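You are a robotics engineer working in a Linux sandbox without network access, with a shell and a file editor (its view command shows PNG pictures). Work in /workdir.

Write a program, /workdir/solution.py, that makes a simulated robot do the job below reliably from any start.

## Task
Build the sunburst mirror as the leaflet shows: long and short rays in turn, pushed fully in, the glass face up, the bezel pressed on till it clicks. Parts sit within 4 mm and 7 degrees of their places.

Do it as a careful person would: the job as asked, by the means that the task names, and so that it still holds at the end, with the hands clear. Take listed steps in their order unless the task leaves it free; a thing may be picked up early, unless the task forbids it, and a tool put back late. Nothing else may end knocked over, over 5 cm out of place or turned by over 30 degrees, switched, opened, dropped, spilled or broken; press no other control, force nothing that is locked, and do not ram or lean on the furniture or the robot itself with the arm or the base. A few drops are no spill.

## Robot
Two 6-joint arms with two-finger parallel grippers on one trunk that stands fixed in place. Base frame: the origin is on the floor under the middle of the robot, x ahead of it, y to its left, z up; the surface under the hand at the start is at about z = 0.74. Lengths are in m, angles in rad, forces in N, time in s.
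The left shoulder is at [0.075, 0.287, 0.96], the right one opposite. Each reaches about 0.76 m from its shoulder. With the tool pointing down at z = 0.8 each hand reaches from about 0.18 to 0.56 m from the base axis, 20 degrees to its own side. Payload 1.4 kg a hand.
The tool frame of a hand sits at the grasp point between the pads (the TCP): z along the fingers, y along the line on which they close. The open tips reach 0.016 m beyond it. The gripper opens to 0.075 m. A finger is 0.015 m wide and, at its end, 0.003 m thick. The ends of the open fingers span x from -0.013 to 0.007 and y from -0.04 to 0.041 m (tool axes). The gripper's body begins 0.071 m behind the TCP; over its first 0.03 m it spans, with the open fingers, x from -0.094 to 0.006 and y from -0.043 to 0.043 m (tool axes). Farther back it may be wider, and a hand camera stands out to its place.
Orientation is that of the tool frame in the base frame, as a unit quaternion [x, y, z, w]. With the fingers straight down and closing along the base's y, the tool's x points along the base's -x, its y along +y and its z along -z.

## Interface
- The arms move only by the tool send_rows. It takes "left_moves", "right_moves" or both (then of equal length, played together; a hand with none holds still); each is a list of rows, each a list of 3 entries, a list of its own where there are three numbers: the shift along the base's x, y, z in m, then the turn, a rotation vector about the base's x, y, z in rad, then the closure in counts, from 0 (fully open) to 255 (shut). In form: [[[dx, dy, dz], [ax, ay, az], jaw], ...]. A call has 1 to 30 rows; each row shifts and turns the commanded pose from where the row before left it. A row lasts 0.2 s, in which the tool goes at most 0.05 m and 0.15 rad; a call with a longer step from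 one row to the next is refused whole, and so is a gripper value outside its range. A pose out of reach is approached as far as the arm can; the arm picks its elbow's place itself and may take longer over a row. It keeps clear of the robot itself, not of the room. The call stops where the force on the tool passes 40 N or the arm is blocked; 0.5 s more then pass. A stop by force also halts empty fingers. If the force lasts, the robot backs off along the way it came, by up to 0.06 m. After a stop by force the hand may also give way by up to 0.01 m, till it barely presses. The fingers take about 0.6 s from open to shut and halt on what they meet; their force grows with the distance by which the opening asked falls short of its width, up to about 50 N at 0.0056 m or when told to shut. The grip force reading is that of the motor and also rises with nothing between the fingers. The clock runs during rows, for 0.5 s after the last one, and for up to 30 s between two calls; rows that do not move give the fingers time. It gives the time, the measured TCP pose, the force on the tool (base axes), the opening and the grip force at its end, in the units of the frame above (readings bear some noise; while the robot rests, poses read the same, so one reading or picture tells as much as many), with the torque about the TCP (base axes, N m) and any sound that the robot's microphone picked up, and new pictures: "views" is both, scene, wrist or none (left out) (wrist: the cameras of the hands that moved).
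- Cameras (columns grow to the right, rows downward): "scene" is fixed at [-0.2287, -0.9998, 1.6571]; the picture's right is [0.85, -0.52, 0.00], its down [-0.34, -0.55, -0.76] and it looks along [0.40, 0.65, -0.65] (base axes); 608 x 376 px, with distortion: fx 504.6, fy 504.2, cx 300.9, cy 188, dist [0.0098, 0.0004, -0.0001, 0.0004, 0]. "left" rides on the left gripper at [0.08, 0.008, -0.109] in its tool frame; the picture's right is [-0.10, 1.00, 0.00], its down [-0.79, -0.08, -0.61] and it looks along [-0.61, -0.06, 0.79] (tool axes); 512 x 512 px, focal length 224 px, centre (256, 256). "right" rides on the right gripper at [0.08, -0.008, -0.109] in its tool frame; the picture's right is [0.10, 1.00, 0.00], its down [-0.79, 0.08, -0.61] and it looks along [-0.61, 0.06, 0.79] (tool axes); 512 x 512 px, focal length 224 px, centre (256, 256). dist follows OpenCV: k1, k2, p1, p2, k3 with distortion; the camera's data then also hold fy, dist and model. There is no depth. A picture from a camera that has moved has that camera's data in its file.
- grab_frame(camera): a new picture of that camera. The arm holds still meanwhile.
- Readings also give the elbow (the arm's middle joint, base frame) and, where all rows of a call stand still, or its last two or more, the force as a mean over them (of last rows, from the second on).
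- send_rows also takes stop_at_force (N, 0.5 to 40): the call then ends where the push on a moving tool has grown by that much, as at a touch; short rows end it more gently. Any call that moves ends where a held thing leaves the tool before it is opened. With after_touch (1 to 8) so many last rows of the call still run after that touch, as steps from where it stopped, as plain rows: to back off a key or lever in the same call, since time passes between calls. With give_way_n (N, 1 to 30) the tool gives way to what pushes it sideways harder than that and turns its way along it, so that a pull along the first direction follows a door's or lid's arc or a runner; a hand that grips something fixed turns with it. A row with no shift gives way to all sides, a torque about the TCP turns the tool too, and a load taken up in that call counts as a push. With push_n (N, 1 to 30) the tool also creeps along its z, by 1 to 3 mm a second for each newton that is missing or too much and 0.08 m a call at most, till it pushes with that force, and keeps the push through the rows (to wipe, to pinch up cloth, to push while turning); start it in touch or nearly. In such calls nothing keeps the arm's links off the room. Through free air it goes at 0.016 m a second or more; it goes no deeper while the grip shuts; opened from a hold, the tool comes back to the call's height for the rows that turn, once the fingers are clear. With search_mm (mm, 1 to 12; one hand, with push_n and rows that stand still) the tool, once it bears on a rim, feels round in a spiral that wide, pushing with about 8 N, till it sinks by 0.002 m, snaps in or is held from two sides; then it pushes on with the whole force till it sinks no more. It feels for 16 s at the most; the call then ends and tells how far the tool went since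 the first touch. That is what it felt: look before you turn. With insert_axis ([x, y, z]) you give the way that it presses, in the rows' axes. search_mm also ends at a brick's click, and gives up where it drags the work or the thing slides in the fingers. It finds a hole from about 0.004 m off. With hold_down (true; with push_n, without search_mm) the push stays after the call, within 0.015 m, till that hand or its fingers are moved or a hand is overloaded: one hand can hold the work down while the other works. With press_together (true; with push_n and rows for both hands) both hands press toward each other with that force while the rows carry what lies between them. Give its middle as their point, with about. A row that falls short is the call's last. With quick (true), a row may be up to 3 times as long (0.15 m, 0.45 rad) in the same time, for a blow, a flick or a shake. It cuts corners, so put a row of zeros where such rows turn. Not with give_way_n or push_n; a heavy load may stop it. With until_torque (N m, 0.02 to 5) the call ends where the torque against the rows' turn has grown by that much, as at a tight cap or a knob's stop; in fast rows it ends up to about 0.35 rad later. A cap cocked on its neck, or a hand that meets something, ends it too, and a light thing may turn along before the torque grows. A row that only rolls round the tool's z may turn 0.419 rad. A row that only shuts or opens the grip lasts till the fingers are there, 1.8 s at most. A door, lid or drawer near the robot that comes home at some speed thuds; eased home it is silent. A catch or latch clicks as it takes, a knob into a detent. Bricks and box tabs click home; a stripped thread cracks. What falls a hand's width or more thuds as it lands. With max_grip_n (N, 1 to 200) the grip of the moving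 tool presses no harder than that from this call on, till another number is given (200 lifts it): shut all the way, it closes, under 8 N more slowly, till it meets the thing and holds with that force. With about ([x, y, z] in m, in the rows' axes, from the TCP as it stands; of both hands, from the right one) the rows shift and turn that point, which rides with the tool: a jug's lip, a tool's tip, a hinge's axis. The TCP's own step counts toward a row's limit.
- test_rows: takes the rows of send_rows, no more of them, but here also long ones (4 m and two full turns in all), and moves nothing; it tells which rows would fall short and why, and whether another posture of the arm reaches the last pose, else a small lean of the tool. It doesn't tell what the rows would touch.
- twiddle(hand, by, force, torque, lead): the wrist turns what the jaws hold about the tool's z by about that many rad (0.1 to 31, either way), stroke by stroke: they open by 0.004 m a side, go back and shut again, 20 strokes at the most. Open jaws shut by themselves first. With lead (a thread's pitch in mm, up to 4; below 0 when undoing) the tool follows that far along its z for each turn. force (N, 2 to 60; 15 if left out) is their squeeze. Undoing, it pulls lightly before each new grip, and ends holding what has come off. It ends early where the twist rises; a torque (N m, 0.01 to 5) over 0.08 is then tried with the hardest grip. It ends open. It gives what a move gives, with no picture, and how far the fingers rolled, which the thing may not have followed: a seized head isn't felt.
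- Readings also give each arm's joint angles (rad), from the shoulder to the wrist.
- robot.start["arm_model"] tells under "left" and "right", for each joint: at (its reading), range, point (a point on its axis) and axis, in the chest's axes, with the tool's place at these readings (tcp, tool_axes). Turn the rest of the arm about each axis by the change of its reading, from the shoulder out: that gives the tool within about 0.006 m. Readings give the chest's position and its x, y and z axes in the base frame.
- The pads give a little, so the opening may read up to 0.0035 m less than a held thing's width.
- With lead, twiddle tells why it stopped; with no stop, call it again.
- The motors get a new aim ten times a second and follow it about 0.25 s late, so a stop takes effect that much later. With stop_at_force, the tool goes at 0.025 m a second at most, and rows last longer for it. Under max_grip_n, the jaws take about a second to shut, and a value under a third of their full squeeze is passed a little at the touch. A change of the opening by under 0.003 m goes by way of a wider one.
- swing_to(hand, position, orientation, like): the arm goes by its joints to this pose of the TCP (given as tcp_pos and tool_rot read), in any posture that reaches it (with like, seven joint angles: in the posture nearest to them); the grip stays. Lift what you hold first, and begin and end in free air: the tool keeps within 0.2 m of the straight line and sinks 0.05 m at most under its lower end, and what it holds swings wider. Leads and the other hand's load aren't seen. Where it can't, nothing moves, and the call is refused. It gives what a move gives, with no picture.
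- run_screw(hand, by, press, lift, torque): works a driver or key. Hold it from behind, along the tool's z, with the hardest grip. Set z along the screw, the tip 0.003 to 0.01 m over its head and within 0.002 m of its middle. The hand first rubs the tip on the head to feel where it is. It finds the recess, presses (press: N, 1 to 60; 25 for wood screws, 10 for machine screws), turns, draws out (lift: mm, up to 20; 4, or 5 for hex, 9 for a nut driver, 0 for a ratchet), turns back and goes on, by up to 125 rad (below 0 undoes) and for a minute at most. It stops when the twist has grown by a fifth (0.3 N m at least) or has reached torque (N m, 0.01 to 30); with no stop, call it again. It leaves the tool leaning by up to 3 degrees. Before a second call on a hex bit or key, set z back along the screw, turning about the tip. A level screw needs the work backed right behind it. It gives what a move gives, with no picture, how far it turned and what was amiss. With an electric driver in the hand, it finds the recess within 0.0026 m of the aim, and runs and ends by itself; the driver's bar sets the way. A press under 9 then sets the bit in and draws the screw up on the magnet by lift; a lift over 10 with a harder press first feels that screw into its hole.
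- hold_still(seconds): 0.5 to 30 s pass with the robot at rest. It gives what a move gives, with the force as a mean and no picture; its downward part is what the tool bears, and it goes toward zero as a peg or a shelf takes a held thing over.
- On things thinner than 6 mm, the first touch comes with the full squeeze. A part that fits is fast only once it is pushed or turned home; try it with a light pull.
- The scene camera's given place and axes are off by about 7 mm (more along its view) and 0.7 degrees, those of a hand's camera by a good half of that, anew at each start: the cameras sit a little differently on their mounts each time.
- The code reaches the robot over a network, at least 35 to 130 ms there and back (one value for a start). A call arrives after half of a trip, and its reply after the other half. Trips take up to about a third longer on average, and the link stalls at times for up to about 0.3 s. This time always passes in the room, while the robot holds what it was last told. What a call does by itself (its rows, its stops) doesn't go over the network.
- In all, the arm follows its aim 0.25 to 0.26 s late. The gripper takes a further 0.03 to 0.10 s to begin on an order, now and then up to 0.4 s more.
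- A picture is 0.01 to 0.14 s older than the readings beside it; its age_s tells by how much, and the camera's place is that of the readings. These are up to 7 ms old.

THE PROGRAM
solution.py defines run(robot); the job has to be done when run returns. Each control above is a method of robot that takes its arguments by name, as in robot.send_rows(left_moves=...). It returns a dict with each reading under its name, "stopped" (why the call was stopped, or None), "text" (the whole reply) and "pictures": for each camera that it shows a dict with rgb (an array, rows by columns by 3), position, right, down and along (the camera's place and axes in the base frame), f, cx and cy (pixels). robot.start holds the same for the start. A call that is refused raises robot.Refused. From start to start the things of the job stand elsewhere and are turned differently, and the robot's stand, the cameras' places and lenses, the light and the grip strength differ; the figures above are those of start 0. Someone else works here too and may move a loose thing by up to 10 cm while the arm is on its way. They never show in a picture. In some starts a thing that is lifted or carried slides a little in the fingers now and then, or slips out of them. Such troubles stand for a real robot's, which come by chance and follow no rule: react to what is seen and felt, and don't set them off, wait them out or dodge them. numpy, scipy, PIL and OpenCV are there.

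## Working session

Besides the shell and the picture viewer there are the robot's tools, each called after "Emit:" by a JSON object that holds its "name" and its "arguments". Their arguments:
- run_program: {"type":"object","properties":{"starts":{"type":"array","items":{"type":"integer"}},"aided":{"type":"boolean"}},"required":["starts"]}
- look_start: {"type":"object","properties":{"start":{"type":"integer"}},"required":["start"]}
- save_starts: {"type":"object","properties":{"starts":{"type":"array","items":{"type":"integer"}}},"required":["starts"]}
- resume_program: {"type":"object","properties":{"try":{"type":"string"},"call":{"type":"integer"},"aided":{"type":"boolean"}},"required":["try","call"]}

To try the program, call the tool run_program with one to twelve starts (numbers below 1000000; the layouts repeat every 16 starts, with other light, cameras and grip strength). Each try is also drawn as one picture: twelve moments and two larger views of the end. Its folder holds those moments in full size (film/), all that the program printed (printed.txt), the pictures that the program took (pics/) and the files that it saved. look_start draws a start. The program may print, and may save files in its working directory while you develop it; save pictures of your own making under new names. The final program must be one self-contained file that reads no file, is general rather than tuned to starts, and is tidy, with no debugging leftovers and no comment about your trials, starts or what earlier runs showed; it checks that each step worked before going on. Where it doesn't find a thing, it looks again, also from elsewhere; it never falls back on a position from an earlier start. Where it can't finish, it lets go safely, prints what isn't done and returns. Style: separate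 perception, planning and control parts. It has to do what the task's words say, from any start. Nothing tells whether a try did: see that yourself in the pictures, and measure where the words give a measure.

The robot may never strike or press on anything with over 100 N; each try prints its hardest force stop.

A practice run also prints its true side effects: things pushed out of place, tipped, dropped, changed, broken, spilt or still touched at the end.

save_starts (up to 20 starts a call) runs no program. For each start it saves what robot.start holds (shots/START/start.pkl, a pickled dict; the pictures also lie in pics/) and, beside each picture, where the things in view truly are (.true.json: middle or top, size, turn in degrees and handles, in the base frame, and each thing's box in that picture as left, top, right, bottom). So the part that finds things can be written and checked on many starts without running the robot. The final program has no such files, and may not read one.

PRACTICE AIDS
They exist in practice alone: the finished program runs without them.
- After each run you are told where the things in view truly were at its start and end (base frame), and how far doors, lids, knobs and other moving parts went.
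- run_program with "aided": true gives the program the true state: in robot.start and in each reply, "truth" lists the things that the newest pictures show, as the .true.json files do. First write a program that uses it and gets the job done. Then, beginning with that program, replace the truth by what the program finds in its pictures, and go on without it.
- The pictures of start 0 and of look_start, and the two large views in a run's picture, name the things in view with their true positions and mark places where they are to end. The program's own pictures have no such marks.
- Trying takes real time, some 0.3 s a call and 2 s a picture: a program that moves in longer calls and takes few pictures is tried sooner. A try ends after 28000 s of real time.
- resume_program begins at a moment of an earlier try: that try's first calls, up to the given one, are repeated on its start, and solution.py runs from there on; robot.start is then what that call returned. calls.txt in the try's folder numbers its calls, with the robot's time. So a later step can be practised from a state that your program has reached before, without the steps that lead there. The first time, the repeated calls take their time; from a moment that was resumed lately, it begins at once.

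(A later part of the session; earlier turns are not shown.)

View /workdir/dev/end049.jpg

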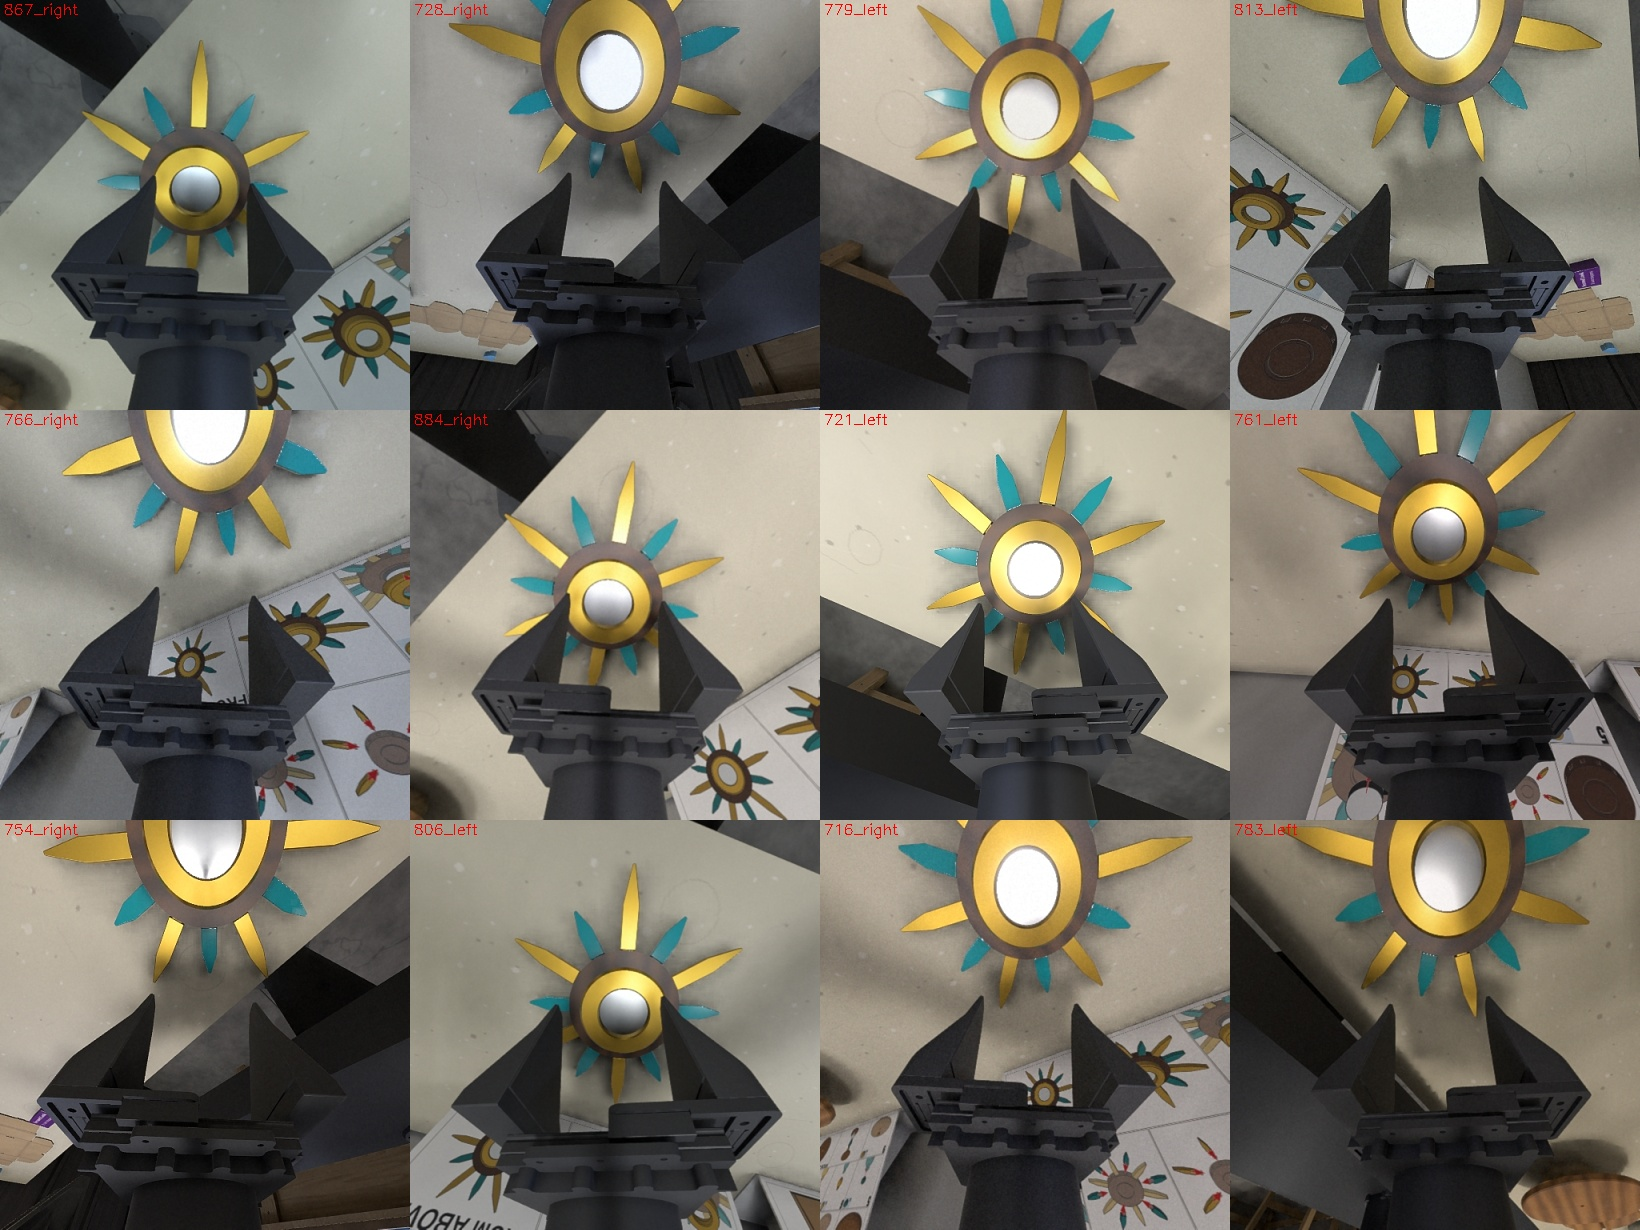

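Emit:
{"name": "run_program", "arguments": {"starts": [181,182,183,184,201,197,198,199,200,187,191,188]}}

```text
start 181: the program ran to its end; ended at 1477 s after 710 calls; force stops 0; side effects: none; picture: runs/050_start181/film.png
truly, at the start (base frame, m): mirror hub middle [0.53, 0.081, 0.752], turned -1.0 degrees; long gold ray middle [0.31, 0.406, 0.746], turned -86.0 degrees; short teal ray middle [0.435, -0.029, 0.746], turned -171.0 degrees; long gold ray middle [0.295, 0.305, 0.746], turned 10.0 degrees; short teal ray middle [0.381, 0.041, 0.746], turned -119.0 degrees; long gold ray middle [0.48, 0.212, 0.746], turned -51.0 degrees; short teal ray middle [0.59, -0.305, 0.746], turned -179.0 degrees; long gold ray middle [0.41, 0.374, 0.746], turned -78.0 degrees; short teal ray middle [0.413, -0.115, 0.746], turned -9.0 degrees; long gold ray middle [0.52, -0.138, 0.746], turned -64.0 degrees; short teal ray middle [0.458, -0.351, 0.746], turned 112.0 degrees; long gold ray middle [0.301, 0.082, 0.746], turned -52.0 degrees; short teal ray middle [0.682, -0.286, 0.746], turned 165.0 degrees; round mirror middle [0.519, 0.345, 0.747], turned -86.0 degrees; gold bezel middle [0.353, -0.362, 0.752], turned -153.0 degrees; stopper pack middle [0.335, 0.56, 0.75], turned -95.0 degrees
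truly, at the end (base frame, m): mirror hub middle [0.374, 0.0, 0.752], turned -44.0 degrees; long gold ray middle [0.351, -0.09, 0.75], turned -105.0 degrees; short teal ray middle [0.298, 0.02, 0.75], turned 166.0 degrees; long gold ray middle [0.308, 0.065, 0.75], turned 136.0 degrees; short teal ray middle [0.45, -0.019, 0.75], turned -14.0 degrees; long gold ray middle [0.398, 0.092, 0.75], turned 75.0 degrees; short teal ray middle [0.43, 0.056, 0.75], turned 45.0 degrees; long gold ray middle [0.285, -0.025, 0.75], turned -165.0 degrees; short teal ray middle [0.319, -0.057, 0.75], turned -133.0 degrees; long gold ray middle [0.44, -0.065, 0.75], turned -45.0 degrees; short teal ray middle [0.353, 0.077, 0.75], turned 105.0 degrees; long gold ray middle [0.463, 0.026, 0.75], turned 16.0 degrees; short teal ray middle [0.395, -0.076, 0.75], turned -76.0 degrees; round mirror middle [0.374, 0.0, 0.769], turned -145.0 degrees; gold bezel middle [0.374, 0.0, 0.775], turned -92.0 degrees; stopper pack middle [0.335, 0.56, 0.75], turned -95.0 degrees
The sunburst mirror is built.

start 182: the program ran to its end; ended at 1442 s after 681 calls; force stops 0; side effects: none; picture: runs/050_start182/film.png
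truly, at the start (base frame, m): mirror hub middle [0.317, 0.079, 0.752], turned -179.0 degrees; long gold ray middle [0.33, 0.374, 0.746], turned 47.0 degrees; short teal ray middle [0.232, -0.157, 0.746], turned -97.0 degrees; long gold ray middle [0.446, 0.141, 0.746], turned 87.0 degrees; short teal ray middle [0.409, 0.028, 0.746], turned 86.0 degrees; long gold ray middle [0.266, 0.218, 0.746], turned 9.0 degrees; short teal ray middle [0.255, -0.06, 0.746], turned 13.0 degrees; long gold ray middle [0.436, 0.283, 0.746], turned -122.0 degrees; short teal ray middle [0.453, -0.061, 0.746], turned 50.0 degrees; long gold ray middle [0.396, 0.499, 0.746], turned 130.0 degrees; short teal ray middle [0.312, -0.13, 0.746], turned -27.0 degrees; long gold ray middle [0.508, 0.044, 0.746], turned 66.0 degrees; short teal ray middle [0.594, -0.209, 0.746], turned 76.0 degrees; round mirror middle [0.45, 0.382, 0.747], turned 165.0 degrees; gold bezel middle [0.436, -0.213, 0.752], turned -106.0 degrees; oak table top middle [0.35, -0.55, 0.796], turned -90.0 degrees
truly, at the end (base frame, m): mirror hub middle [0.365, 0.0, 0.752], turned 75.0 degrees; long gold ray middle [0.389, 0.091, 0.75], turned 76.0 degrees; short teal ray middle [0.443, -0.02, 0.75], turned -15.0 degrees; long gold ray middle [0.433, -0.066, 0.75], turned -45.0 degrees; short teal ray middle [0.344, 0.076, 0.75], turned 105.0 degrees; long gold ray middle [0.298, 0.065, 0.75], turned 136.0 degrees; short teal ray middle [0.421, 0.056, 0.75], turned 46.0 degrees; long gold ray middle [0.276, -0.024, 0.75], turned -166.0 degrees; short teal ray middle [0.288, 0.02, 0.75], turned 165.0 degrees; long gold ray middle [0.456, 0.025, 0.75], turned 15.0 degrees; short teal ray middle [0.31, -0.057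, 0.75], turned -133.0 degrees; long gold ray middle [0.341, -0.091, 0.75], turned -106.0 degrees; short teal ray middle [0.387, -0.076, 0.75], turned -74.0 degrees; round mirror middle [0.365, -0.001, 0.769], turned 24.0 degrees; gold bezel middle [0.365, 0.0, 0.775], turned -73.0 degrees; oak table top middle [0.35, -0.55, 0.796], turned -90.0 degrees
The sunburst mirror is built.

start 183: the program ran to its end; ended at 1438 s after 702 calls; force stops 0; side effects: none; picture: runs/050_start183/film.png
truly, at the start (base frame, m): mirror hub middle [0.481, -0.029, 0.752], turned 180.0 degrees; long gold ray middle [0.367, 0.013, 0.746], turned 103.0 degrees; short teal ray middle [0.297, -0.078, 0.746], turned 177.0 degrees; long gold ray middle [0.292, 0.0, 0.746], turned -81.0 degrees; short teal ray middle [0.311, -0.24, 0.746], turned -19.0 degrees; long gold ray middle [0.382, 0.213, 0.746], turned -179.0 degrees; short teal ray middle [0.256, -0.407, 0.746], turned -58.0 degrees; long gold ray middle [0.334, 0.355, 0.746], turned -159.0 degrees; short teal ray middle [0.454, -0.156, 0.746], turned -2.0 degrees; long gold ray middle [0.455, 0.084, 0.746], turned -14.0 degrees; short teal ray middle [0.333, -0.296, 0.746], turned -11.0 degrees; long gold ray middle [0.504, 0.159, 0.746], turned -37.0 degrees; short teal ray middle [0.467, -0.323, 0.746], turned 114.0 degrees; round mirror middle [0.46, 0.349, 0.747], turned 73.0 degrees; gold bezel middle [0.465, -0.513, 0.752], turned 124.0 degrees; stopper pack middle [0.285, 0.46, 0.75], turned -95.0 degrees
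truly, at the end (base frame, m): mirror hub middle [0.369, -0.006, 0.752], turned -165.0 degrees; long gold ray middle [0.435, -0.071, 0.75], turned -46.0 degrees; short teal ray middle [0.447, -0.026, 0.75], turned -15.0 degrees; long gold ray middle [0.279, -0.029, 0.75], turned -166.0 degrees; short teal ray middle [0.292, 0.014, 0.75], turned 167.0 degrees; long gold ray middle [0.303, 0.06, 0.75], turned 135.0 degrees; short teal ray middle [0.39, -0.082, 0.75], turned -75.0 degrees; long gold ray middle [0.459, 0.019, 0.75], turned 15.0 degrees; short teal ray middle [0.313, -0.062, 0.75], turned -135.0 degrees; long gold ray middle [0.345, -0.097, 0.75], turned -105.0 degrees; short teal ray middle [0.348, 0.07, 0.75], turned 105.0 degrees; long gold ray middle [0.393, 0.086, 0.75], turned 75.0 degrees; short teal ray middle [0.424, 0.05, 0.75], turned 45.0 degrees; round mirror middle [0.369, -0.006, 0.769], turned -69.0 degrees; gold bezel middle [0.369, -0.006, 0.775], turned 178.0 degrees; stopper pack middle [0.285, 0.46, 0.75], turned -95.0 degrees
truly, parts that move: brown mailer right inner wall turns from 90 (shut) to 0 (open) degrees: -0 at the start, -0 to -0 on the way, -0 at the end
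The sunburst mirror is built.

start 184: the program ran to its end; ended at 1564 s after 762 calls; force stops 0; side effects: none; picture: runs/050_start184/film.png
truly, at the start (base frame, m): mirror hub middle [0.37, -0.005, 0.752], turned -88.0 degrees; long gold ray middle [0.494, 0.269, 0.746], turned -157.0 degrees; short teal ray middle [0.507, -0.026, 0.746], turned 127.0 degrees; long gold ray middle [0.358, 0.521, 0.746], turned 176.0 degrees; short teal ray middle [0.392, -0.133, 0.746], turned 11.0 degrees; long gold ray middle [0.541, 0.076, 0.746], turned -119.0 degrees; short teal ray middle [0.307, 0.186, 0.746], turned -154.0 degrees; long gold ray middle [0.491, 0.153, 0.746], turned 5.0 degrees; short teal ray middle [0.457, -0.21, 0.746], turned -176.0 degrees; long gold ray middle [0.486, 0.45, 0.746], turned 7.0 degrees; short teal ray middle [0.579, -0.274, 0.746], turned 14.0 degrees; long gold ray middle [0.357, 0.28, 0.746], turned 17.0 degrees; short teal ray middle [0.532, -0.119, 0.746], turned -144.0 degrees; round mirror middle [0.355, 0.42, 0.747], turned -180.0 degrees; gold bezel middle [0.367, -0.407, 0.752], turned 118.0 degrees; oak table top middle [0.4, -0.55, 0.796], turned -90.0 degrees
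truly, at the end (base frame, m): mirror hub middle [0.371, -0.001, 0.752], turned -46.0 degrees; long gold ray middle [0.28, -0.023, 0.75], turned -167.0 degrees; short teal ray middle [0.295, 0.02, 0.75], turned 164.0 degrees; long gold ray middle [0.461, 0.022, 0.75], turned 15.0 degrees; short teal ray middle [0.351, 0.075, 0.75], turned 106.0 degrees; long gold ray middle [0.305, 0.065, 0.75], turned 135.0 degrees; short teal ray middle [0.448, -0.023, 0.75], turned -16.0 degrees; long gold ray middle [0.345, -0.091, 0.75], turned -106.0 degrees; short teal ray middle [0.427, 0.054, 0.75], turned 44.0 degrees; long gold ray middle [0.435, -0.068, 0.75], turned -46.0 degrees; short teal ray middle [0.39, -0.078, 0.75], turned -76.0 degrees; long gold ray middle [0.395, 0.088, 0.75], turned 75.0 degrees; short teal ray middle [0.314, -0.056, 0.75], turned -137.0 degrees; round mirror middle [0.37, -0.002, 0.769], turned 125.0 degrees; gold bezel middle [0.371, -0.001, 0.775], turned 178.0 degrees; oak table top middle [0.4, -0.55, 0.796], turned -90.0 degrees
truly, parts that move: brown mailer right inner wall turns from 90 (shut) to 0 (open) degrees: -0 at the start, -0 to -0 on the way, -0 at the end
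The sunburst mirror is built.

start 201: the program ran to its end; ended at 1541 s after 746 calls; force stops 0; side effects: none; picture: runs/050_start201/film.png
truly, at the start (base frame, m): mirror hub middle [0.397, -0.019, 0.752], turned 14.0 degrees; long gold ray middle [0.276, 0.002, 0.746], turned 98.0 degrees; short teal ray middle [0.376, -0.425, 0.746], turned -76.0 degrees; long gold ray middle [0.193, -0.026, 0.746], turned -76.0 degrees; short teal ray middle [0.24, -0.15, 0.746], turned 143.0 degrees; long gold ray middle [0.199, 0.335, 0.746], turned 27.0 degrees; short teal ray middle [0.28, -0.28, 0.746], turned -79.0 degrees; long gold ray middle [0.432, 0.451, 0.746], turned 33.0 degrees; short teal ray middle [0.397, -0.191, 0.746], turned -27.0 degrees; long gold ray middle [0.26, 0.145, 0.746], turned -5.0 degrees; short teal ray middle [0.546, -0.328, 0.746], turned 144.0 degrees; long gold ray middle [0.422, 0.204, 0.746], turned 124.0 degrees; short teal ray middle [0.333, -0.244, 0.746], turned -82.0 degrees; round mirror middle [0.333, 0.261, 0.747], turned -172.0 degrees; gold bezel middle [0.281, -0.436, 0.752], turned -118.0 degrees; leaflet middle [0.559, -0.005, 0.887], turned -92.0 degrees
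truly, at the end (base frame, m): mirror hub middle [0.327, 0.0, 0.752], turned -104.0 degrees; long gold ray middle [0.304, -0.09, 0.75], turned -104.0 degrees; short teal ray middle [0.273, -0.057, 0.75], turned -133.0 degrees; long gold ray middle [0.238, -0.026, 0.75], turned -164.0 degrees; short teal ray middle [0.404, -0.02, 0.75], turned -14.0 degrees; long gold ray middle [0.351, 0.09, 0.75], turned 75.0 degrees; short teal ray middle [0.251, 0.019, 0.75], turned 166.0 degrees; long gold ray middle [0.26, 0.065, 0.75], turned 136.0 degrees; short teal ray middle [0.305, 0.075, 0.75], turned 107.0 degrees; long gold ray middle [0.417, 0.024, 0.75], turned 14.0 degrees; short teal ray middle [0.349, -0.076, 0.75], turned -74.0 degrees; long gold ray middle [0.394, -0.066, 0.75], turned -45.0 degrees; short teal ray middle [0.382, 0.057, 0.75], turned 46.0 degrees; round mirror middle [0.327, -0.001, 0.769], turned 161.0 degrees; gold bezel middle [0.327, 0.0, 0.775], turned -118.0 degrees; stopper pack middle [0.235, 0.51, 0.75], turned -95.0 degrees
The sunburst mirror is built.

start 197: the program ran to its end; ended at 1515 s after 731 calls; force stops 1, the hardest at 40 N; side effects: none; picture: runs/050_start197/film.png
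truly, at the start (base frame, m): mirror hub middle [0.53, 0.081, 0.752], turned -1.0 degrees; long gold ray middle [0.31, 0.406, 0.746], turned -86.0 degrees; short teal ray middle [0.435, -0.029, 0.746], turned -171.0 degrees; long gold ray middle [0.295, 0.305, 0.746], turned 10.0 degrees; short teal ray middle [0.381, 0.041, 0.746], turned -119.0 degrees; long gold ray middle [0.48, 0.212, 0.746], turned -51.0 degrees; short teal ray middle [0.59, -0.305, 0.746], turned -179.0 degrees; long gold ray middle [0.41, 0.374, 0.746], turned -78.0 degrees; short teal ray middle [0.413, -0.115, 0.746], turned -9.0 degrees; long gold ray middle [0.52, -0.138, 0.746], turned -64.0 degrees; short teal ray middle [0.458, -0.351, 0.746], turned 112.0 degrees; long gold ray middle [0.301, 0.082, 0.746], turned -52.0 degrees; short teal ray middle [0.682, -0.286, 0.746], turned 165.0 degrees; round mirror middle [0.519, 0.345, 0.747], turned -86.0 degrees; gold bezel middle [0.353, -0.362, 0.752], turned -153.0 degrees; stopper pack middle [0.335, 0.56, 0.75], turned -95.0 degrees
truly, at the end (base frame, m): mirror hub middle [0.373, 0.0, 0.752], turned 134.0 degrees; long gold ray middle [0.4, 0.09, 0.75], turned 72.0 degrees; short teal ray middle [0.297, 0.021, 0.75], turned 164.0 degrees; long gold ray middle [0.438, -0.067, 0.75], turned -46.0 degrees; short teal ray middle [0.431, 0.054, 0.75], turned 42.0 degrees; long gold ray middle [0.347, -0.09, 0.75], turned -107.0 degrees; short teal ray middle [0.392, -0.078, 0.75], turned -77.0 degrees; long gold ray middle [0.465, 0.021, 0.75], turned 12.0 degrees; short teal ray middle [0.354, 0.076, 0.75], turned 105.0 degrees; long gold ray middle [0.309, 0.067, 0.75], turned 134.0 degrees; short teal ray middle [0.316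, -0.055, 0.75], turned -138.0 degrees; long gold ray middle [0.282, -0.022, 0.75], turned -167.0 degrees; short teal ray middle [0.45, -0.023, 0.75], turned -17.0 degrees; round mirror middle [0.373, -0.001, 0.769], turned -146.0 degrees; gold bezel middle [0.373, 0.0, 0.775], turned -94.0 degrees; stopper pack middle [0.335, 0.56, 0.75], turned -95.0 degrees
truly, parts that move: brown mailer right inner wall turns from 90 (shut) to 0 (open) degrees: -0 at the start, -0 to -0 on the way, -0 at the end
The sunburst mirror is built.

start 198: the program ran to its end; ended at 1563 s after 738 calls; force stops 0; side effects: none; picture: runs/050_start198/film.png
truly, at the start (base frame, m): mirror hub middle [0.317, 0.079, 0.752], turned -179.0 degrees; long gold ray middle [0.33, 0.374, 0.746], turned 47.0 degrees; short teal ray middle [0.232, -0.157, 0.746], turned -97.0 degrees; long gold ray middle [0.446, 0.141, 0.746], turned 87.0 degrees; short teal ray middle [0.409, 0.028, 0.746], turned 86.0 degrees; long gold ray middle [0.266, 0.218, 0.746], turned 9.0 degrees; short teal ray middle [0.255, -0.06, 0.746], turned 13.0 degrees; long gold ray middle [0.436, 0.283, 0.746], turned -122.0 degrees; short teal ray middle [0.453, -0.061, 0.746], turned 50.0 degrees; long gold ray middle [0.396, 0.499, 0.746], turned 130.0 degrees; short teal ray middle [0.312, -0.13, 0.746], turned -27.0 degrees; long gold ray middle [0.508, 0.044, 0.746], turned 66.0 degrees; short teal ray middle [0.594, -0.209, 0.746], turned 76.0 degrees; round mirror middle [0.45, 0.382, 0.747], turned 165.0 degrees; gold bezel middle [0.436, -0.213, 0.752], turned -106.0 degrees; leaflet middle [0.629, 0.08, 0.887], turned -90.0 degrees
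truly, at the end (base frame, m): mirror hub middle [0.364, 0.001, 0.752], turned -164.0 degrees; long gold ray middle [0.432, -0.064, 0.75], turned -43.0 degrees; short teal ray middle [0.442, -0.018, 0.75], turned -14.0 degrees; long gold ray middle [0.275, -0.024, 0.75], turned -165.0 degrees; short teal ray middle [0.419, 0.059, 0.75], turned 46.0 degrees; long gold ray middle [0.297, 0.065, 0.75], turned 137.0 degrees; short teal ray middle [0.342, 0.077, 0.75], turned 107.0 degrees; long gold ray middle [0.341, -0.09, 0.75], turned -104.0 degrees; short teal ray middle [0.287, 0.019, 0.75], turned 168.0 degrees; long gold ray middle [0.453, 0.027, 0.75], turned 17.0 degrees; short teal ray middle [0.309, -0.057, 0.75], turned -133.0 degrees; long gold ray middle [0.386, 0.093, 0.75], turned 76.0 degrees; short teal ray middle [0.386, -0.075, 0.75], turned -75.0 degrees; round mirror middle [0.364, 0.0, 0.769], turned 22.0 degrees; gold bezel middle [0.364, 0.001, 0.775], turned -72.0 degrees; oak table top middle [0.35, -0.55, 0.796], turned -90.0 degrees
truly, parts that move: brown mailer right inner wall turns from 90 (shut) to 0 (open) degrees: -0 at the start, -0 to -0 on the way, -0 at the end
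The sunburst mirror is built.

start 199: the program ran to its end; ended at 1614 s after 769 calls; force stops 0; side effects: none; picture: runs/050_start199/film.png
truly, at the start (base frame, m): mirror hub middle [0.481, -0.029, 0.752], turned 180.0 degrees; long gold ray middle [0.367, 0.013, 0.746], turned 103.0 degrees; short teal ray middle [0.297, -0.078, 0.746], turned 177.0 degrees; long gold ray middle [0.292, 0.0, 0.746], turned -81.0 degrees; short teal ray middle [0.311, -0.24, 0.746], turned -19.0 degrees; long gold ray middle [0.382, 0.213, 0.746], turned -179.0 degrees; short teal ray middle [0.256, -0.407, 0.746], turned -58.0 degrees; long gold ray middle [0.334, 0.355, 0.746], turned -159.0 degrees; short teal ray middle [0.454, -0.156, 0.746], turned -2.0 degrees; long gold ray middle [0.455, 0.084, 0.746], turned -14.0 degrees; short teal ray middle [0.333, -0.296, 0.746], turned -11.0 degrees; long gold ray middle [0.504, 0.159, 0.746], turned -37.0 degrees; short teal ray middle [0.467, -0.323, 0.746], turned 114.0 degrees; round mirror middle [0.46, 0.349, 0.747], turned 73.0 degrees; gold bezel middle [0.465, -0.513, 0.752], turned 124.0 degrees; stopper pack middle [0.285, 0.46, 0.75], turned -95.0 degrees
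truly, at the end (base frame, m): mirror hub middle [0.368, -0.003, 0.752], turned 136.0 degrees; long gold ray middle [0.345, -0.093, 0.75], turned -104.0 degrees; short teal ray middle [0.446, -0.023, 0.75], turned -15.0 degrees; long gold ray middle [0.301, 0.062, 0.75], turned 137.0 degrees; short teal ray middle [0.313, -0.06, 0.75], turned -134.0 degrees; long gold ray middle [0.391, 0.087, 0.75], turned 76.0 degrees; short teal ray middle [0.39, -0.08, 0.75], turned -74.0 degrees; long gold ray middle [0.434, -0.068, 0.75], turned -44.0 degrees; short teal ray middle [0.346, 0.074, 0.75], turned 106.0 degrees; long gold ray middle [0.278, -0.028, 0.75], turned -165.0 degrees; short teal ray middle [0.292, 0.016, 0.75], turned 166.0 degrees; long gold ray middle [0.457, 0.022, 0.75], turned 15.0 degrees; short teal ray middle [0.423, 0.054, 0.75], turned 47.0 degrees; round mirror middle [0.367, -0.004, 0.769], turned -71.0 degrees; gold bezel middle [0.368, -0.003, 0.775], turned 152.0 degrees; stopper pack middle [0.285, 0.46, 0.75], turned -95.0 degrees
truly, parts that move: brown mailer right inner wall turns from 90 (shut) to 0 (open) degrees: -0 at the start, -0 to -0 on the way, -0 at the end; brown mailer right wall top turns from 90 (shut) to 0 (open) degrees: -0 at the start, -0 to -0 on the way, -0 at the end
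The sunburst mirror is built.

start 200: the program ran to its end; ended at 1448 s after 674 calls; force stops 0; side effects: none; picture: runs/050_start200/film.png
truly, at the start (base frame, m): mirror hub middle [0.37, -0.005, 0.752], turned -88.0 degrees; long gold ray middle [0.494, 0.269, 0.746], turned -157.0 degrees; short teal ray middle [0.507, -0.026, 0.746], turned 127.0 degrees; long gold ray middle [0.358, 0.521, 0.746], turned 176.0 degrees; short teal ray middle [0.392, -0.133, 0.746], turned 11.0 degrees; long gold ray middle [0.541, 0.076, 0.746], turned -119.0 degrees; short teal ray middle [0.307, 0.186, 0.746], turned -154.0 degrees; long gold ray middle [0.491, 0.153, 0.746], turned 5.0 degrees; short teal ray middle [0.457, -0.21, 0.746], turned -176.0 degrees; long gold ray middle [0.486, 0.45, 0.746], turned 7.0 degrees; short teal ray middle [0.579, -0.274, 0.746], turned 14.0 degrees; long gold ray middle [0.357, 0.28, 0.746], turned 17.0 degrees; short teal ray middle [0.532, -0.119, 0.746], turned -144.0 degrees; round mirror middle [0.355, 0.42, 0.747], turned -180.0 degrees; gold bezel middle [0.367, -0.407, 0.752], turned 118.0 degrees; oak table top middle [0.4, -0.55, 0.796], turned -90.0 degrees
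truly, at the end (base frame, m): mirror hub middle [0.37, -0.003, 0.752], turned 135.0 degrees; long gold ray middle [0.305, 0.063, 0.75], turned 135.0 degrees; short teal ray middle [0.349, 0.073, 0.75], turned 106.0 degrees; long gold ray middle [0.436, -0.07, 0.75], turned -46.0 degrees; short teal ray middle [0.293, 0.017, 0.75], turned 165.0 degrees; long gold ray middle [0.345, -0.095, 0.75], turned -105.0 degrees; short teal ray middle [0.447, -0.024, 0.75], turned -15.0 degrees; long gold ray middle [0.395, 0.086, 0.75], turned 74.0 degrees; short teal ray middle [0.425, 0.053, 0.75], turned 47.0 degrees; long gold ray middle [0.46, 0.02, 0.75], turned 14.0 degrees; short teal ray middle [0.391, -0.08, 0.75], turned -75.0 degrees; long gold ray middle [0.28, -0.026, 0.75], turned -167.0 degrees; short teal ray middle [0.314, -0.06, 0.75], turned -134.0 degrees; round mirror middle [0.37, -0.004, 0.769], turned 124.0 degrees; gold bezel middle [0.37, -0.003, 0.775], turned 148.0 degrees; oak table top middle [0.4, -0.55, 0.796], turned -90.0 degrees
truly, parts that move: brown mailer right inner wall turns from 90 (shut) to 0 (open) degrees: -0 at the start, -0 to -0 on the way, -0 at the end
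The sunburst mirror is built.

start 187: the program ran to its end; ended at 1636 s after 789 calls; force stops 0; side effects: none; picture: runs/050_start187/film.png
truly, at the start (base frame, m): mirror hub middle [0.39, -0.02, 0.752], turned -90.0 degrees; long gold ray middle [0.437, 0.288, 0.746], turned -176.0 degrees; short teal ray middle [0.505, -0.172, 0.746], turned 83.0 degrees; long gold ray middle [0.266, 0.07, 0.746], turned -48.0 degrees; short teal ray middle [0.408, -0.136, 0.746], turned -29.0 degrees; long gold ray middle [0.439, 0.405, 0.746], turned 67.0 degrees; short teal ray middle [0.407, -0.26, 0.746], turned -170.0 degrees; long gold ray middle [0.421, 0.074, 0.746], turned 6.0 degrees; short teal ray middle [0.354, -0.193, 0.746], turned -178.0 degrees; long gold ray middle [0.459, 0.16, 0.746], turned -23.0 degrees; short teal ray middle [0.242, -0.456, 0.746], turned 154.0 degrees; long gold ray middle [0.531, 0.31, 0.746], turned 78.0 degrees; short teal ray middle [0.26, -0.221, 0.746], turned -66.0 degrees; round mirror middle [0.322, 0.369, 0.747], turned 120.0 degrees; gold bezel middle [0.454, -0.407, 0.752], turned 146.0 degrees; leaflet middle [0.615, -0.077, 0.887], turned -89.0 degrees
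truly, at the end (base frame, m): mirror hub middle [0.356, 0.004, 0.752], turned -103.0 degrees; long gold ray middle [0.334, -0.087, 0.75], turned -104.0 degrees; short teal ray middle [0.432, -0.015, 0.75], turned -14.0 degrees; long gold ray middle [0.288, 0.069, 0.75], turned 137.0 degrees; short teal ray middle [0.278, 0.023, 0.75], turned 166.0 degrees; long gold ray middle [0.445, 0.029, 0.75], turned 15.0 degrees; short teal ray middle [0.334, 0.081, 0.75], turned 105.0 degrees; long gold ray middle [0.378, 0.095, 0.75], turned 75.0 degrees; short teal ray middle [0.302, -0.053, 0.75], turned -134.0 degrees; long gold ray middle [0.267, -0.023, 0.75], turned -163.0 degrees; short teal ray middle [0.378, -0.072, 0.75], turned -74.0 degrees; long gold ray middle [0.424, -0.06, 0.75], turned -43.0 degrees; short teal ray middle [0.412, 0.062, 0.75], turned 45.0 degrees; round mirror middle [0.356, 0.003, 0.769], turned 64.0 degrees; gold bezel middle [0.356, 0.004, 0.775], turned 165.0 degrees; oak table top middle [0.35, -0.65, 0.796], turned -90.0 degrees
truly, parts that move: brown mailer right inner wall turns from 90 (shut) to 0 (open) degrees: -0 at the start, -0 to -0 on the way, -0 at the end
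The sunburst mirror is built.

start 191: the program ran to its end; ended at 1531 s after 736 calls; force stops 0; side effects: none; picture: runs/050_start191/film.png
truly, at the start (base frame, m): mirror hub middle [0.503, 0.073, 0.752], turned -73.0 degrees; long gold ray middle [0.395, 0.387, 0.746], turned -123.0 degrees; short teal ray middle [0.366, -0.26, 0.746], turned -178.0 degrees; long gold ray middle [0.347, 0.276, 0.746], turned 31.0 degrees; short teal ray middle [0.419, -0.177, 0.746], turned 138.0 degrees; long gold ray middle [0.457, 0.528, 0.746], turned -166.0 degrees; short teal ray middle [0.557, -0.073, 0.746], turned 43.0 degrees; long gold ray middle [0.633, 0.229, 0.746], turned -96.0 degrees; short teal ray middle [0.335, -0.107, 0.746], turned 85.0 degrees; long gold ray middle [0.436, 0.19, 0.746], turned -2.0 degrees; short teal ray middle [0.338, 0.096, 0.746], turned 153.0 degrees; long gold ray middle [0.626, 0.108, 0.746], turned -113.0 degrees; short teal ray middle [0.482, -0.362, 0.746], turned 173.0 degrees; round mirror middle [0.543, 0.422, 0.747], turned 81.0 degrees; gold bezel middle [0.52, -0.211, 0.752], turned -84.0 degrees; leaflet middle [0.733, 0.099, 0.887], turned -90.0 degrees
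truly, at the end (base frame, m): mirror hub middle [0.416, 0.003, 0.752], turned -104.0 degrees; long gold ray middle [0.348, 0.069, 0.75], turned 136.0 degrees; short teal ray middle [0.339, 0.022, 0.75], turned 167.0 degrees; long gold ray middle [0.439, 0.093, 0.75], turned 76.0 degrees; short teal ray middle [0.361, -0.054, 0.75], turned -134.0 degrees; long gold ray middle [0.483, -0.063, 0.75], turned -45.0 degrees; short teal ray middle [0.395, 0.08, 0.75], turned 106.0 degrees; long gold ray middle [0.325, -0.023, 0.75], turned -164.0 degrees; short teal ray middle [0.471, 0.06, 0.75], turned 46.0 degrees; long gold ray middle [0.506, 0.028, 0.75], turned 16.0 degrees; short teal ray middle [0.494, -0.017, 0.75], turned -14.0 degrees; long gold ray middle [0.393, -0.087, 0.75], turned -104.0 degrees; short teal ray middle [0.438, -0.073, 0.75], turned -75.0 degrees; round mirror middle [0.416, 0.002, 0.769], turned -59.0 degrees; gold bezel middle [0.416, 0.003, 0.775], turned -50.0 degrees; oak table top middle [0.45, -0.55, 0.796], turned -90.0 degrees
truly, parts that move: brown mailer right inner wall turns from 90 (shut) to 0 (open) degrees: -0 at the start, -0 to -0 on the way, -0 at the end
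The sunburst mirror is built.

start 188: the program ran to its end; ended at 1625 s after 780 calls; force stops 0; side effects: none; picture: runs/050_start188/film.png
truly, at the start (base frame, m): mirror hub middle [0.548, 0.107, 0.752], turned 152.0 degrees; long gold ray middle [0.435, 0.271, 0.746], turned 38.0 degrees; short teal ray middle [0.407, 0.071, 0.746], turned 64.0 degrees; long gold ray middle [0.561, 0.234, 0.746], turned 20.0 degrees; short teal ray middle [0.404, -0.299, 0.746], turned 88.0 degrees; long gold ray middle [0.436, 0.411, 0.746], turned -71.0 degrees; short teal ray middle [0.343, 0.091, 0.746], turned 86.0 degrees; long gold ray middle [0.492, 0.564, 0.746], turned 79.0 degrees; short teal ray middle [0.655, -0.201, 0.746], turned 85.0 degrees; long gold ray middle [0.571, 0.362, 0.746], turned 143.0 degrees; short teal ray middle [0.48, -0.099, 0.746], turned -82.0 degrees; long gold ray middle [0.393, 0.554, 0.746], turned 48.0 degrees; short teal ray middle [0.576, -0.029, 0.746], turned -171.0 degrees; round mirror middle [0.565, 0.528, 0.747], turned -150.0 degrees; gold bezel middle [0.506, -0.235, 0.752], turned 0.0 degrees; oak table top middle [0.45, -0.5, 0.796], turned -90.0 degrees
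truly, at the end (base frame, m): mirror hub middle [0.409, 0.003, 0.752], turned 75.0 degrees; long gold ray middle [0.475, -0.062, 0.75], turned -45.0 degrees; short teal ray middle [0.486, -0.017, 0.75], turned -14.0 degrees; long gold ray middle [0.386, -0.088, 0.75], turned -103.0 degrees; short teal ray middle [0.333, 0.022, 0.75], turned 167.0 degrees; long gold ray middle [0.32, -0.023, 0.75], turned -163.0 degrees; long gold ray middle [0.499, 0.027, 0.75], turned 14.0 degrees; short teal ray middle [0.43, -0.073, 0.75], turned -74.0 degrees; long gold ray middle [0.343, 0.068, 0.75], turned 136.0 degrees; long gold ray middle [0.432, 0.093, 0.75], turned 76.0 degrees; short teal ray middle [0.354, -0.054, 0.75], turned -133.0 degrees; round mirror middle [0.409, 0.002, 0.769], turned 126.0 degrees; gold bezel middle [0.409, 0.003, 0.775], turned 27.0 degrees; oak table top middle [0.45, -0.5, 0.796], turned -90.0 degrees; stopper pack middle [0.385, 0.66, 0.75], turned -95.0 degrees
The sunburst mirror is built.
```

```bash
cd /workdir; grep -n "print(\|open(\|truth\|pickle\|import \|sleep" solution.py; grep -n "#" solution.py | grep -v "====" | cut -c1-170
```

```text
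2:from contextlib import suppress
3:from copy import copy
4:from dataclasses import dataclass
5:from itertools import product
7:import cv2
8:import numpy as np
9:from scipy import ndimage
10:from scipy.optimize import least_squares
11:from scipy.spatial.transform import Rotation
274:    def footprint(self, poses=None):
528:        discs = Part.lying(kind, np.zeros(2), yaw).footprint()
828:        discs = found.footprint()
1117:        return [disc for part in self.scene.parts() if part not in spared for disc in part.footprint()]
1155:        discs = part.footprint(poses)
1161:        discs = part.footprint(target)
1244:        gaps = {part: np.min(distance_to(area, part.footprint()[:, :2]) - part.footprint()[:, 3]) for part in self.scene.loose}
1255:        discs = part.footprint(poses)
1285:        discs = part.footprint()
2017:        print(f"Stopped: {failure}.")
2021:    print("Not done: " + "; ".join(builder.undone()) + "." if builder.undone() else "The sunburst mirror is built.")
14:# Geometry of the parts and of the robot
16:# Poses are 4 x 4 matrices in the base frame. The frame of a hand lies between the ends of
17:# its fingers: x points away from the hand's camera and z points up the fingers.
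18:# The frame of a ray lies at the middle of its shoulder, with x towards its point.
19:# The frame of a round part lies at the middle of its underside.
33:# Sections through a finger: z, least x, greatest x, thickness.
106:    WORTH = np.array([1, 1, 0.4, 1, 1, 1])  # of the room to a limit: a nearly straight elbow adds little reach
107:    # An offset for each joint, the sag of three of them, and a shift of the whole arm.
187:# Perception
222:# How far a fit may move a pose: shift along and turn about x, y and z.
226:BLUR_SPREAD = 0.3  # px by which a camera may show the thin rays fatter or leaner
234:    shown: float = 0.0  # share of its outline that was in plain view in the last fit
235:    support: float = 0.0  # share of that which lay on an edge of its colour
756:    DROOP = 0.03  # rad by which a ray hangs in its socket
940:# Planning
943:HOVER = 0.055  # height of the fingertips between two places
944:PLATE_SIZE, PLATE_DROP = np.array([0.32, 0.84, 0.064]), 0.14  # of the plate that bears the arms, below the chest
945:FOOT_RADIUS = 0.045  # of an arm, where it stands on that plate
946:FEED_ANGLE = np.radians(62)  # from here, on its own side, an arm feeds a ray by its first joint alone
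951:SLANTS = (0, 0.35, -0.35, 0.7, -0.7)  # a loose ray that is gripped aslant swings round between the fingers
953:# Stances of the left hand: x, y, height, yaw and forward lean in degrees.
1001:            # Only the lower corner of a leaning fingertip meets the hub's low collar.
1026:BODY_POINTS = np.array([*product((-0.006, 0.044, 0.094), (-0.064, 0, 0.064), (0.08, 0.12)),  # the gripper's body
1027:                        *product((-0.1, -0.06), (-0.03, 0.03), (0.108, 0.16))])  # the camera
1028:WRIST_POINTS = np.array([*product([0.15], (-0.03, 0.03), (0.15, 0.22)),  # the motor that juts out ahead
1107:        self.misses = []  # hand poses at which a grasp went wrong
1140:            # The readings tell better than the pictures where the fingertips are from the trunk.
1178:            # The fingers widen along the hand's x, which therefore has to point away from the hub.
1323:# Control
1363:        self.offset = np.zeros(6)  # from where the joints put the hand to where the last picture did
1678:# The job
1692:        self.given_up = 0  # how many parts the last search left unfound
```

```bash
cd /workdir; F=$(ls runs/050_start188/pics | grep png | grep -v scene | sort -n | tail -6 | sed 's#^#runs/050_start188/pics/#'); python3 dev/mont.py dev/m.jpg 3 1 $F; grep -v "send_rows$" runs/050_start197/calls.txt | head; cat src/p3_control.py | sed -n 1,154p
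```

```text
254 507.7 s swing_to


# ======================================================================================
# Control
# ======================================================================================

class Friction:
    """How far each motor's aim has to lead its joint: a bias that drifts, plus the drag against
    the way it moves. A Kalman filter follows both from where the joints come to rest."""

    SCATTER = np.array([0.001, 0.003, 0.003, 0.005, 0.003, 0.003])
    DRIFT = np.diag([0.0006, 0.0001]) ** 2

    def __init__(self):
        self.terms = np.array([[0, -0.0045, -0.004, 0, 0, 0], [0.01, 0.018, 0.014, 0.0105, 0.014, 0.014]]).T
        self.doubts = np.tile(np.diag([0.004, 0.003]) ** 2, (6, 1, 1))

    def lead(self, angles, direction):
        load = np.array([0, 0.014 * np.sin(angles[1]), 0, 0, 0, 0])
        return self.terms[:, 0] + direction * (self.terms[:, 1] + load)

    def learn(self, miss, direction, telling):
        self.doubts += self.DRIFT
        for joint in np.flatnonzero(telling):
            seen = np.array([1, direction[joint]])
            gain = self.doubts[joint] @ seen / (seen @ self.doubts[joint] @ seen + self.SCATTER[joint] ** 2)
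            self.terms[joint] += gain * np.clip(miss[joint], -0.008, 0.008)
            self.doubts[joint] -= np.outer(gain, seen @ self.doubts[joint])


class Arm:
    """Drives the soft, sticky joints of one arm, and works its gripper and its camera."""

    WRIST_LAG = np.array([0, 0, 0, 0.09, 0.09, 0.09]) / ROW_SECONDS
    STIFFNESS = np.array([80.0, 80.0, 80.0, 10.0, 10.0, 10.0])
    PLAY = np.array([0.006, 0.002, 0, 0.003, 0.004, 0.004])
    LEAST_STEP, LONG_STEP, GREATEST_LEAD = 0.002, 0.015, 0.06

    def __init__(self, robot, side):
        self.robot, self.side, self.sign = robot, side, SIDES[side]
        self.chain, self.friction = Chain(robot.start, side), Friction()
        self.aim = self.angles = self.chain.zero
        self.opening, self.heard = FULL_OPENING, ""
        self.offset = np.zeros(6)  # from where the joints put the hand to where the last picture did
        self.held, self.in_hand = None, None
        picture = robot.start["pictures"][side]
        axes = Rotation.from_matrix(np.transpose([picture["right"], picture["down"], picture["along"]]))
        self.mount, self.tint = inverse(self.chain.hand) @ pose(picture["position"], axes.as_rotvec()), None
        self._read(robot.start)

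    @property
    def hand(self):
        return twisted(self.chain.forward(self.angles), self.offset)

    def _read(self, reply):
        self.reply = reply
        motors = np.array(reply[self.side + "_joint angles"])[Chain.JOINTS]
        self.angles = np.clip(self.angles, motors - self.PLAY / 2, motors + self.PLAY / 2)
        self.width = reply[self.side + "_grip_width"]
        self.heard += str(reply.get("heard", ""))
        if self.held:
            self.held.pose = self.hand @ self.in_hand

    def _tool(self, angles):
        return self.chain.nominal(angles)[0] @ inverse(HAND_IN_TOOL)

    def _send(self, aims, **options):
        """Sends the motors through these aims, one row each unless a step is too long."""
        jaw = float(np.clip(255 * (1 - self.opening / FULL_OPENING), 0, 255))
        rows = []
        for aim in np.clip(aims, self.chain.low + 0.04, self.chain.high - 0.04):
            step = twist_between(self._tool(self.aim), self._tool(aim))
            count = int(max(length(step[:3]) / 0.049, length(step[3:]) / 0.148)) + 1
            rows += [[(step[:3] / count).tolist(), (step[3:] / count).tolist(), jaw]] * count
            self.aim = aim
        for first in range(0, len(rows), 30):
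            reply = self.robot.send_rows(**{self.side + "_moves": rows[first:first + 30]}, **options)
            self._read(reply)
            if reply["stopped"] or any("out of reach" in key for key in reply):
                arrived = first + 30 >= len(rows) and np.abs(self.aim - self.angles).max() < self.GREATEST_LEAD
                self._rest_here()
                if reply["stopped"] or not arrived:
                    raise Failure(f"the {self.side} arm stopped: {reply['stopped'] or 'out of reach'}")
        return reply

    def _rest_here(self):
        """A stop leaves the aim unknown; this sets it to where the arm is."""
        self.aim = np.clip(self.angles, self.chain.low + 0.05, self.chain.high - 0.05)
        self.friction = Friction()
        tool = self._tool(self.aim)
        with suppress(self.robot.Refused):
            self._read(self.robot.swing_to(hand=self.side, position=tool[:3, 3].tolist(),
                                           orientation=Rotation.from_matrix(tool[:3, :3]).as_quat().tolist(),
                                           like=self.reply[self.side + "_joint angles"]))

    def follow(self, path, force=(0, 0, 0), free=False):
        """Moves through joint goals, one per row, pushing with this force (N) at the fingertips.
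        Only moves that end in free air teach the friction."""
        aims, direction, turned_at = [], np.zeros(6), self.angles
        for goal, coming in zip([self.angles, *path], [*path, path[-1]]):
            turned_at = np.where(direction * (coming - goal) < 0, goal, turned_at)
            direction = np.clip(direction + (coming - goal) / self.LEAST_STEP, -1, 1)
            pushing = self.chain.jacobian(goal)[:3].T @ force / self.STIFFNESS
            aims.append(goal + self.WRIST_LAG * (coming - goal) + self.friction.lead(goal, direction) + pushing)
        self.angles = turned_at
        self._send(aims + aims[-1:] * 2)
        miss = path[-1] - self.angles
        telling = ((path[-1] - turned_at) * direction > self.LONG_STEP) | (miss * np.trunc(direction) > 0.003)
        self.friction.learn(miss, direction, free & telling)

    def move(self, *hands, speed=0.16, pivot=WRIST_IN_HAND, force=(0, 0, 0), free=True, roughly=False):
        """Takes the hand along straight lines through these poses, with a short halt at each.
        Roughly, it makes do with the nearest poses in reach."""
        path = [self.angles]
        corners = transform(self.in_hand, np.concatenate(self.held.solids)) if self.held else np.zeros((1, 3))
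        for hand in hands:
            goal = twisted(hand, -self.offset)
            leg = straight_path(self.chain, path[-1], self.chain.nearest(goal) if roughly else goal, speed, pivot, corners)
            path += [*leg, leg[-1]]
        self.follow(path[1:], force, free)

    def trim(self, held, goal, tolerance):
        """Brings a frame that rides on the hand within a tolerance, in the goal's axes, of that goal.
        Returns whether that took a move."""
        weights = np.kron(np.eye(2), goal[:3, :3].T) / np.array(tolerance)[:, None]
        for moves in range(3):
            miss = weights @ twist_between(self.hand @ held, goal)
            motion = weights @ motion_of(self.chain.jacobian(self.angles), self.hand, held)
            step = trimming_step(motion, miss, Friction.SCATTER)
            if np.abs(miss).max() < 1 or not step.any():
                return moves > 0
            self.follow([self.angles + step / 2, self.angles + step], free=True)
        return True

    def feel(self, held, places):
        """Leads a point that rides on the hand through nearby places by the three joints that stick least."""
        motion = motion_of(self.chain.jacobian(self.angles), self.hand, held)[:3] * (1, 0, 0, 0, 1, 1)
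        self.follow(self.angles + (places - (self.hand @ held)[:3, 3]) @ np.linalg.pinv(motion).T)

    def set_jaws(self, opening):
        self.opening = min(opening, FULL_OPENING)
        self._send([self.aim] * 2)

    def picture(self):
        return self._send([self.aim], views="wrist")["pictures"][self.side]

    def view(self):
        picture = self.picture()
        return View(picture, self.hand, self.mount, self.tint, self.width)

    def adopt(self, hand):
        """Takes the hand to be at this pose, whatever the joints say."""
        self.offset = twist_between(self.chain.forward(self.angles), hand)
        self._read(self.reply)
```

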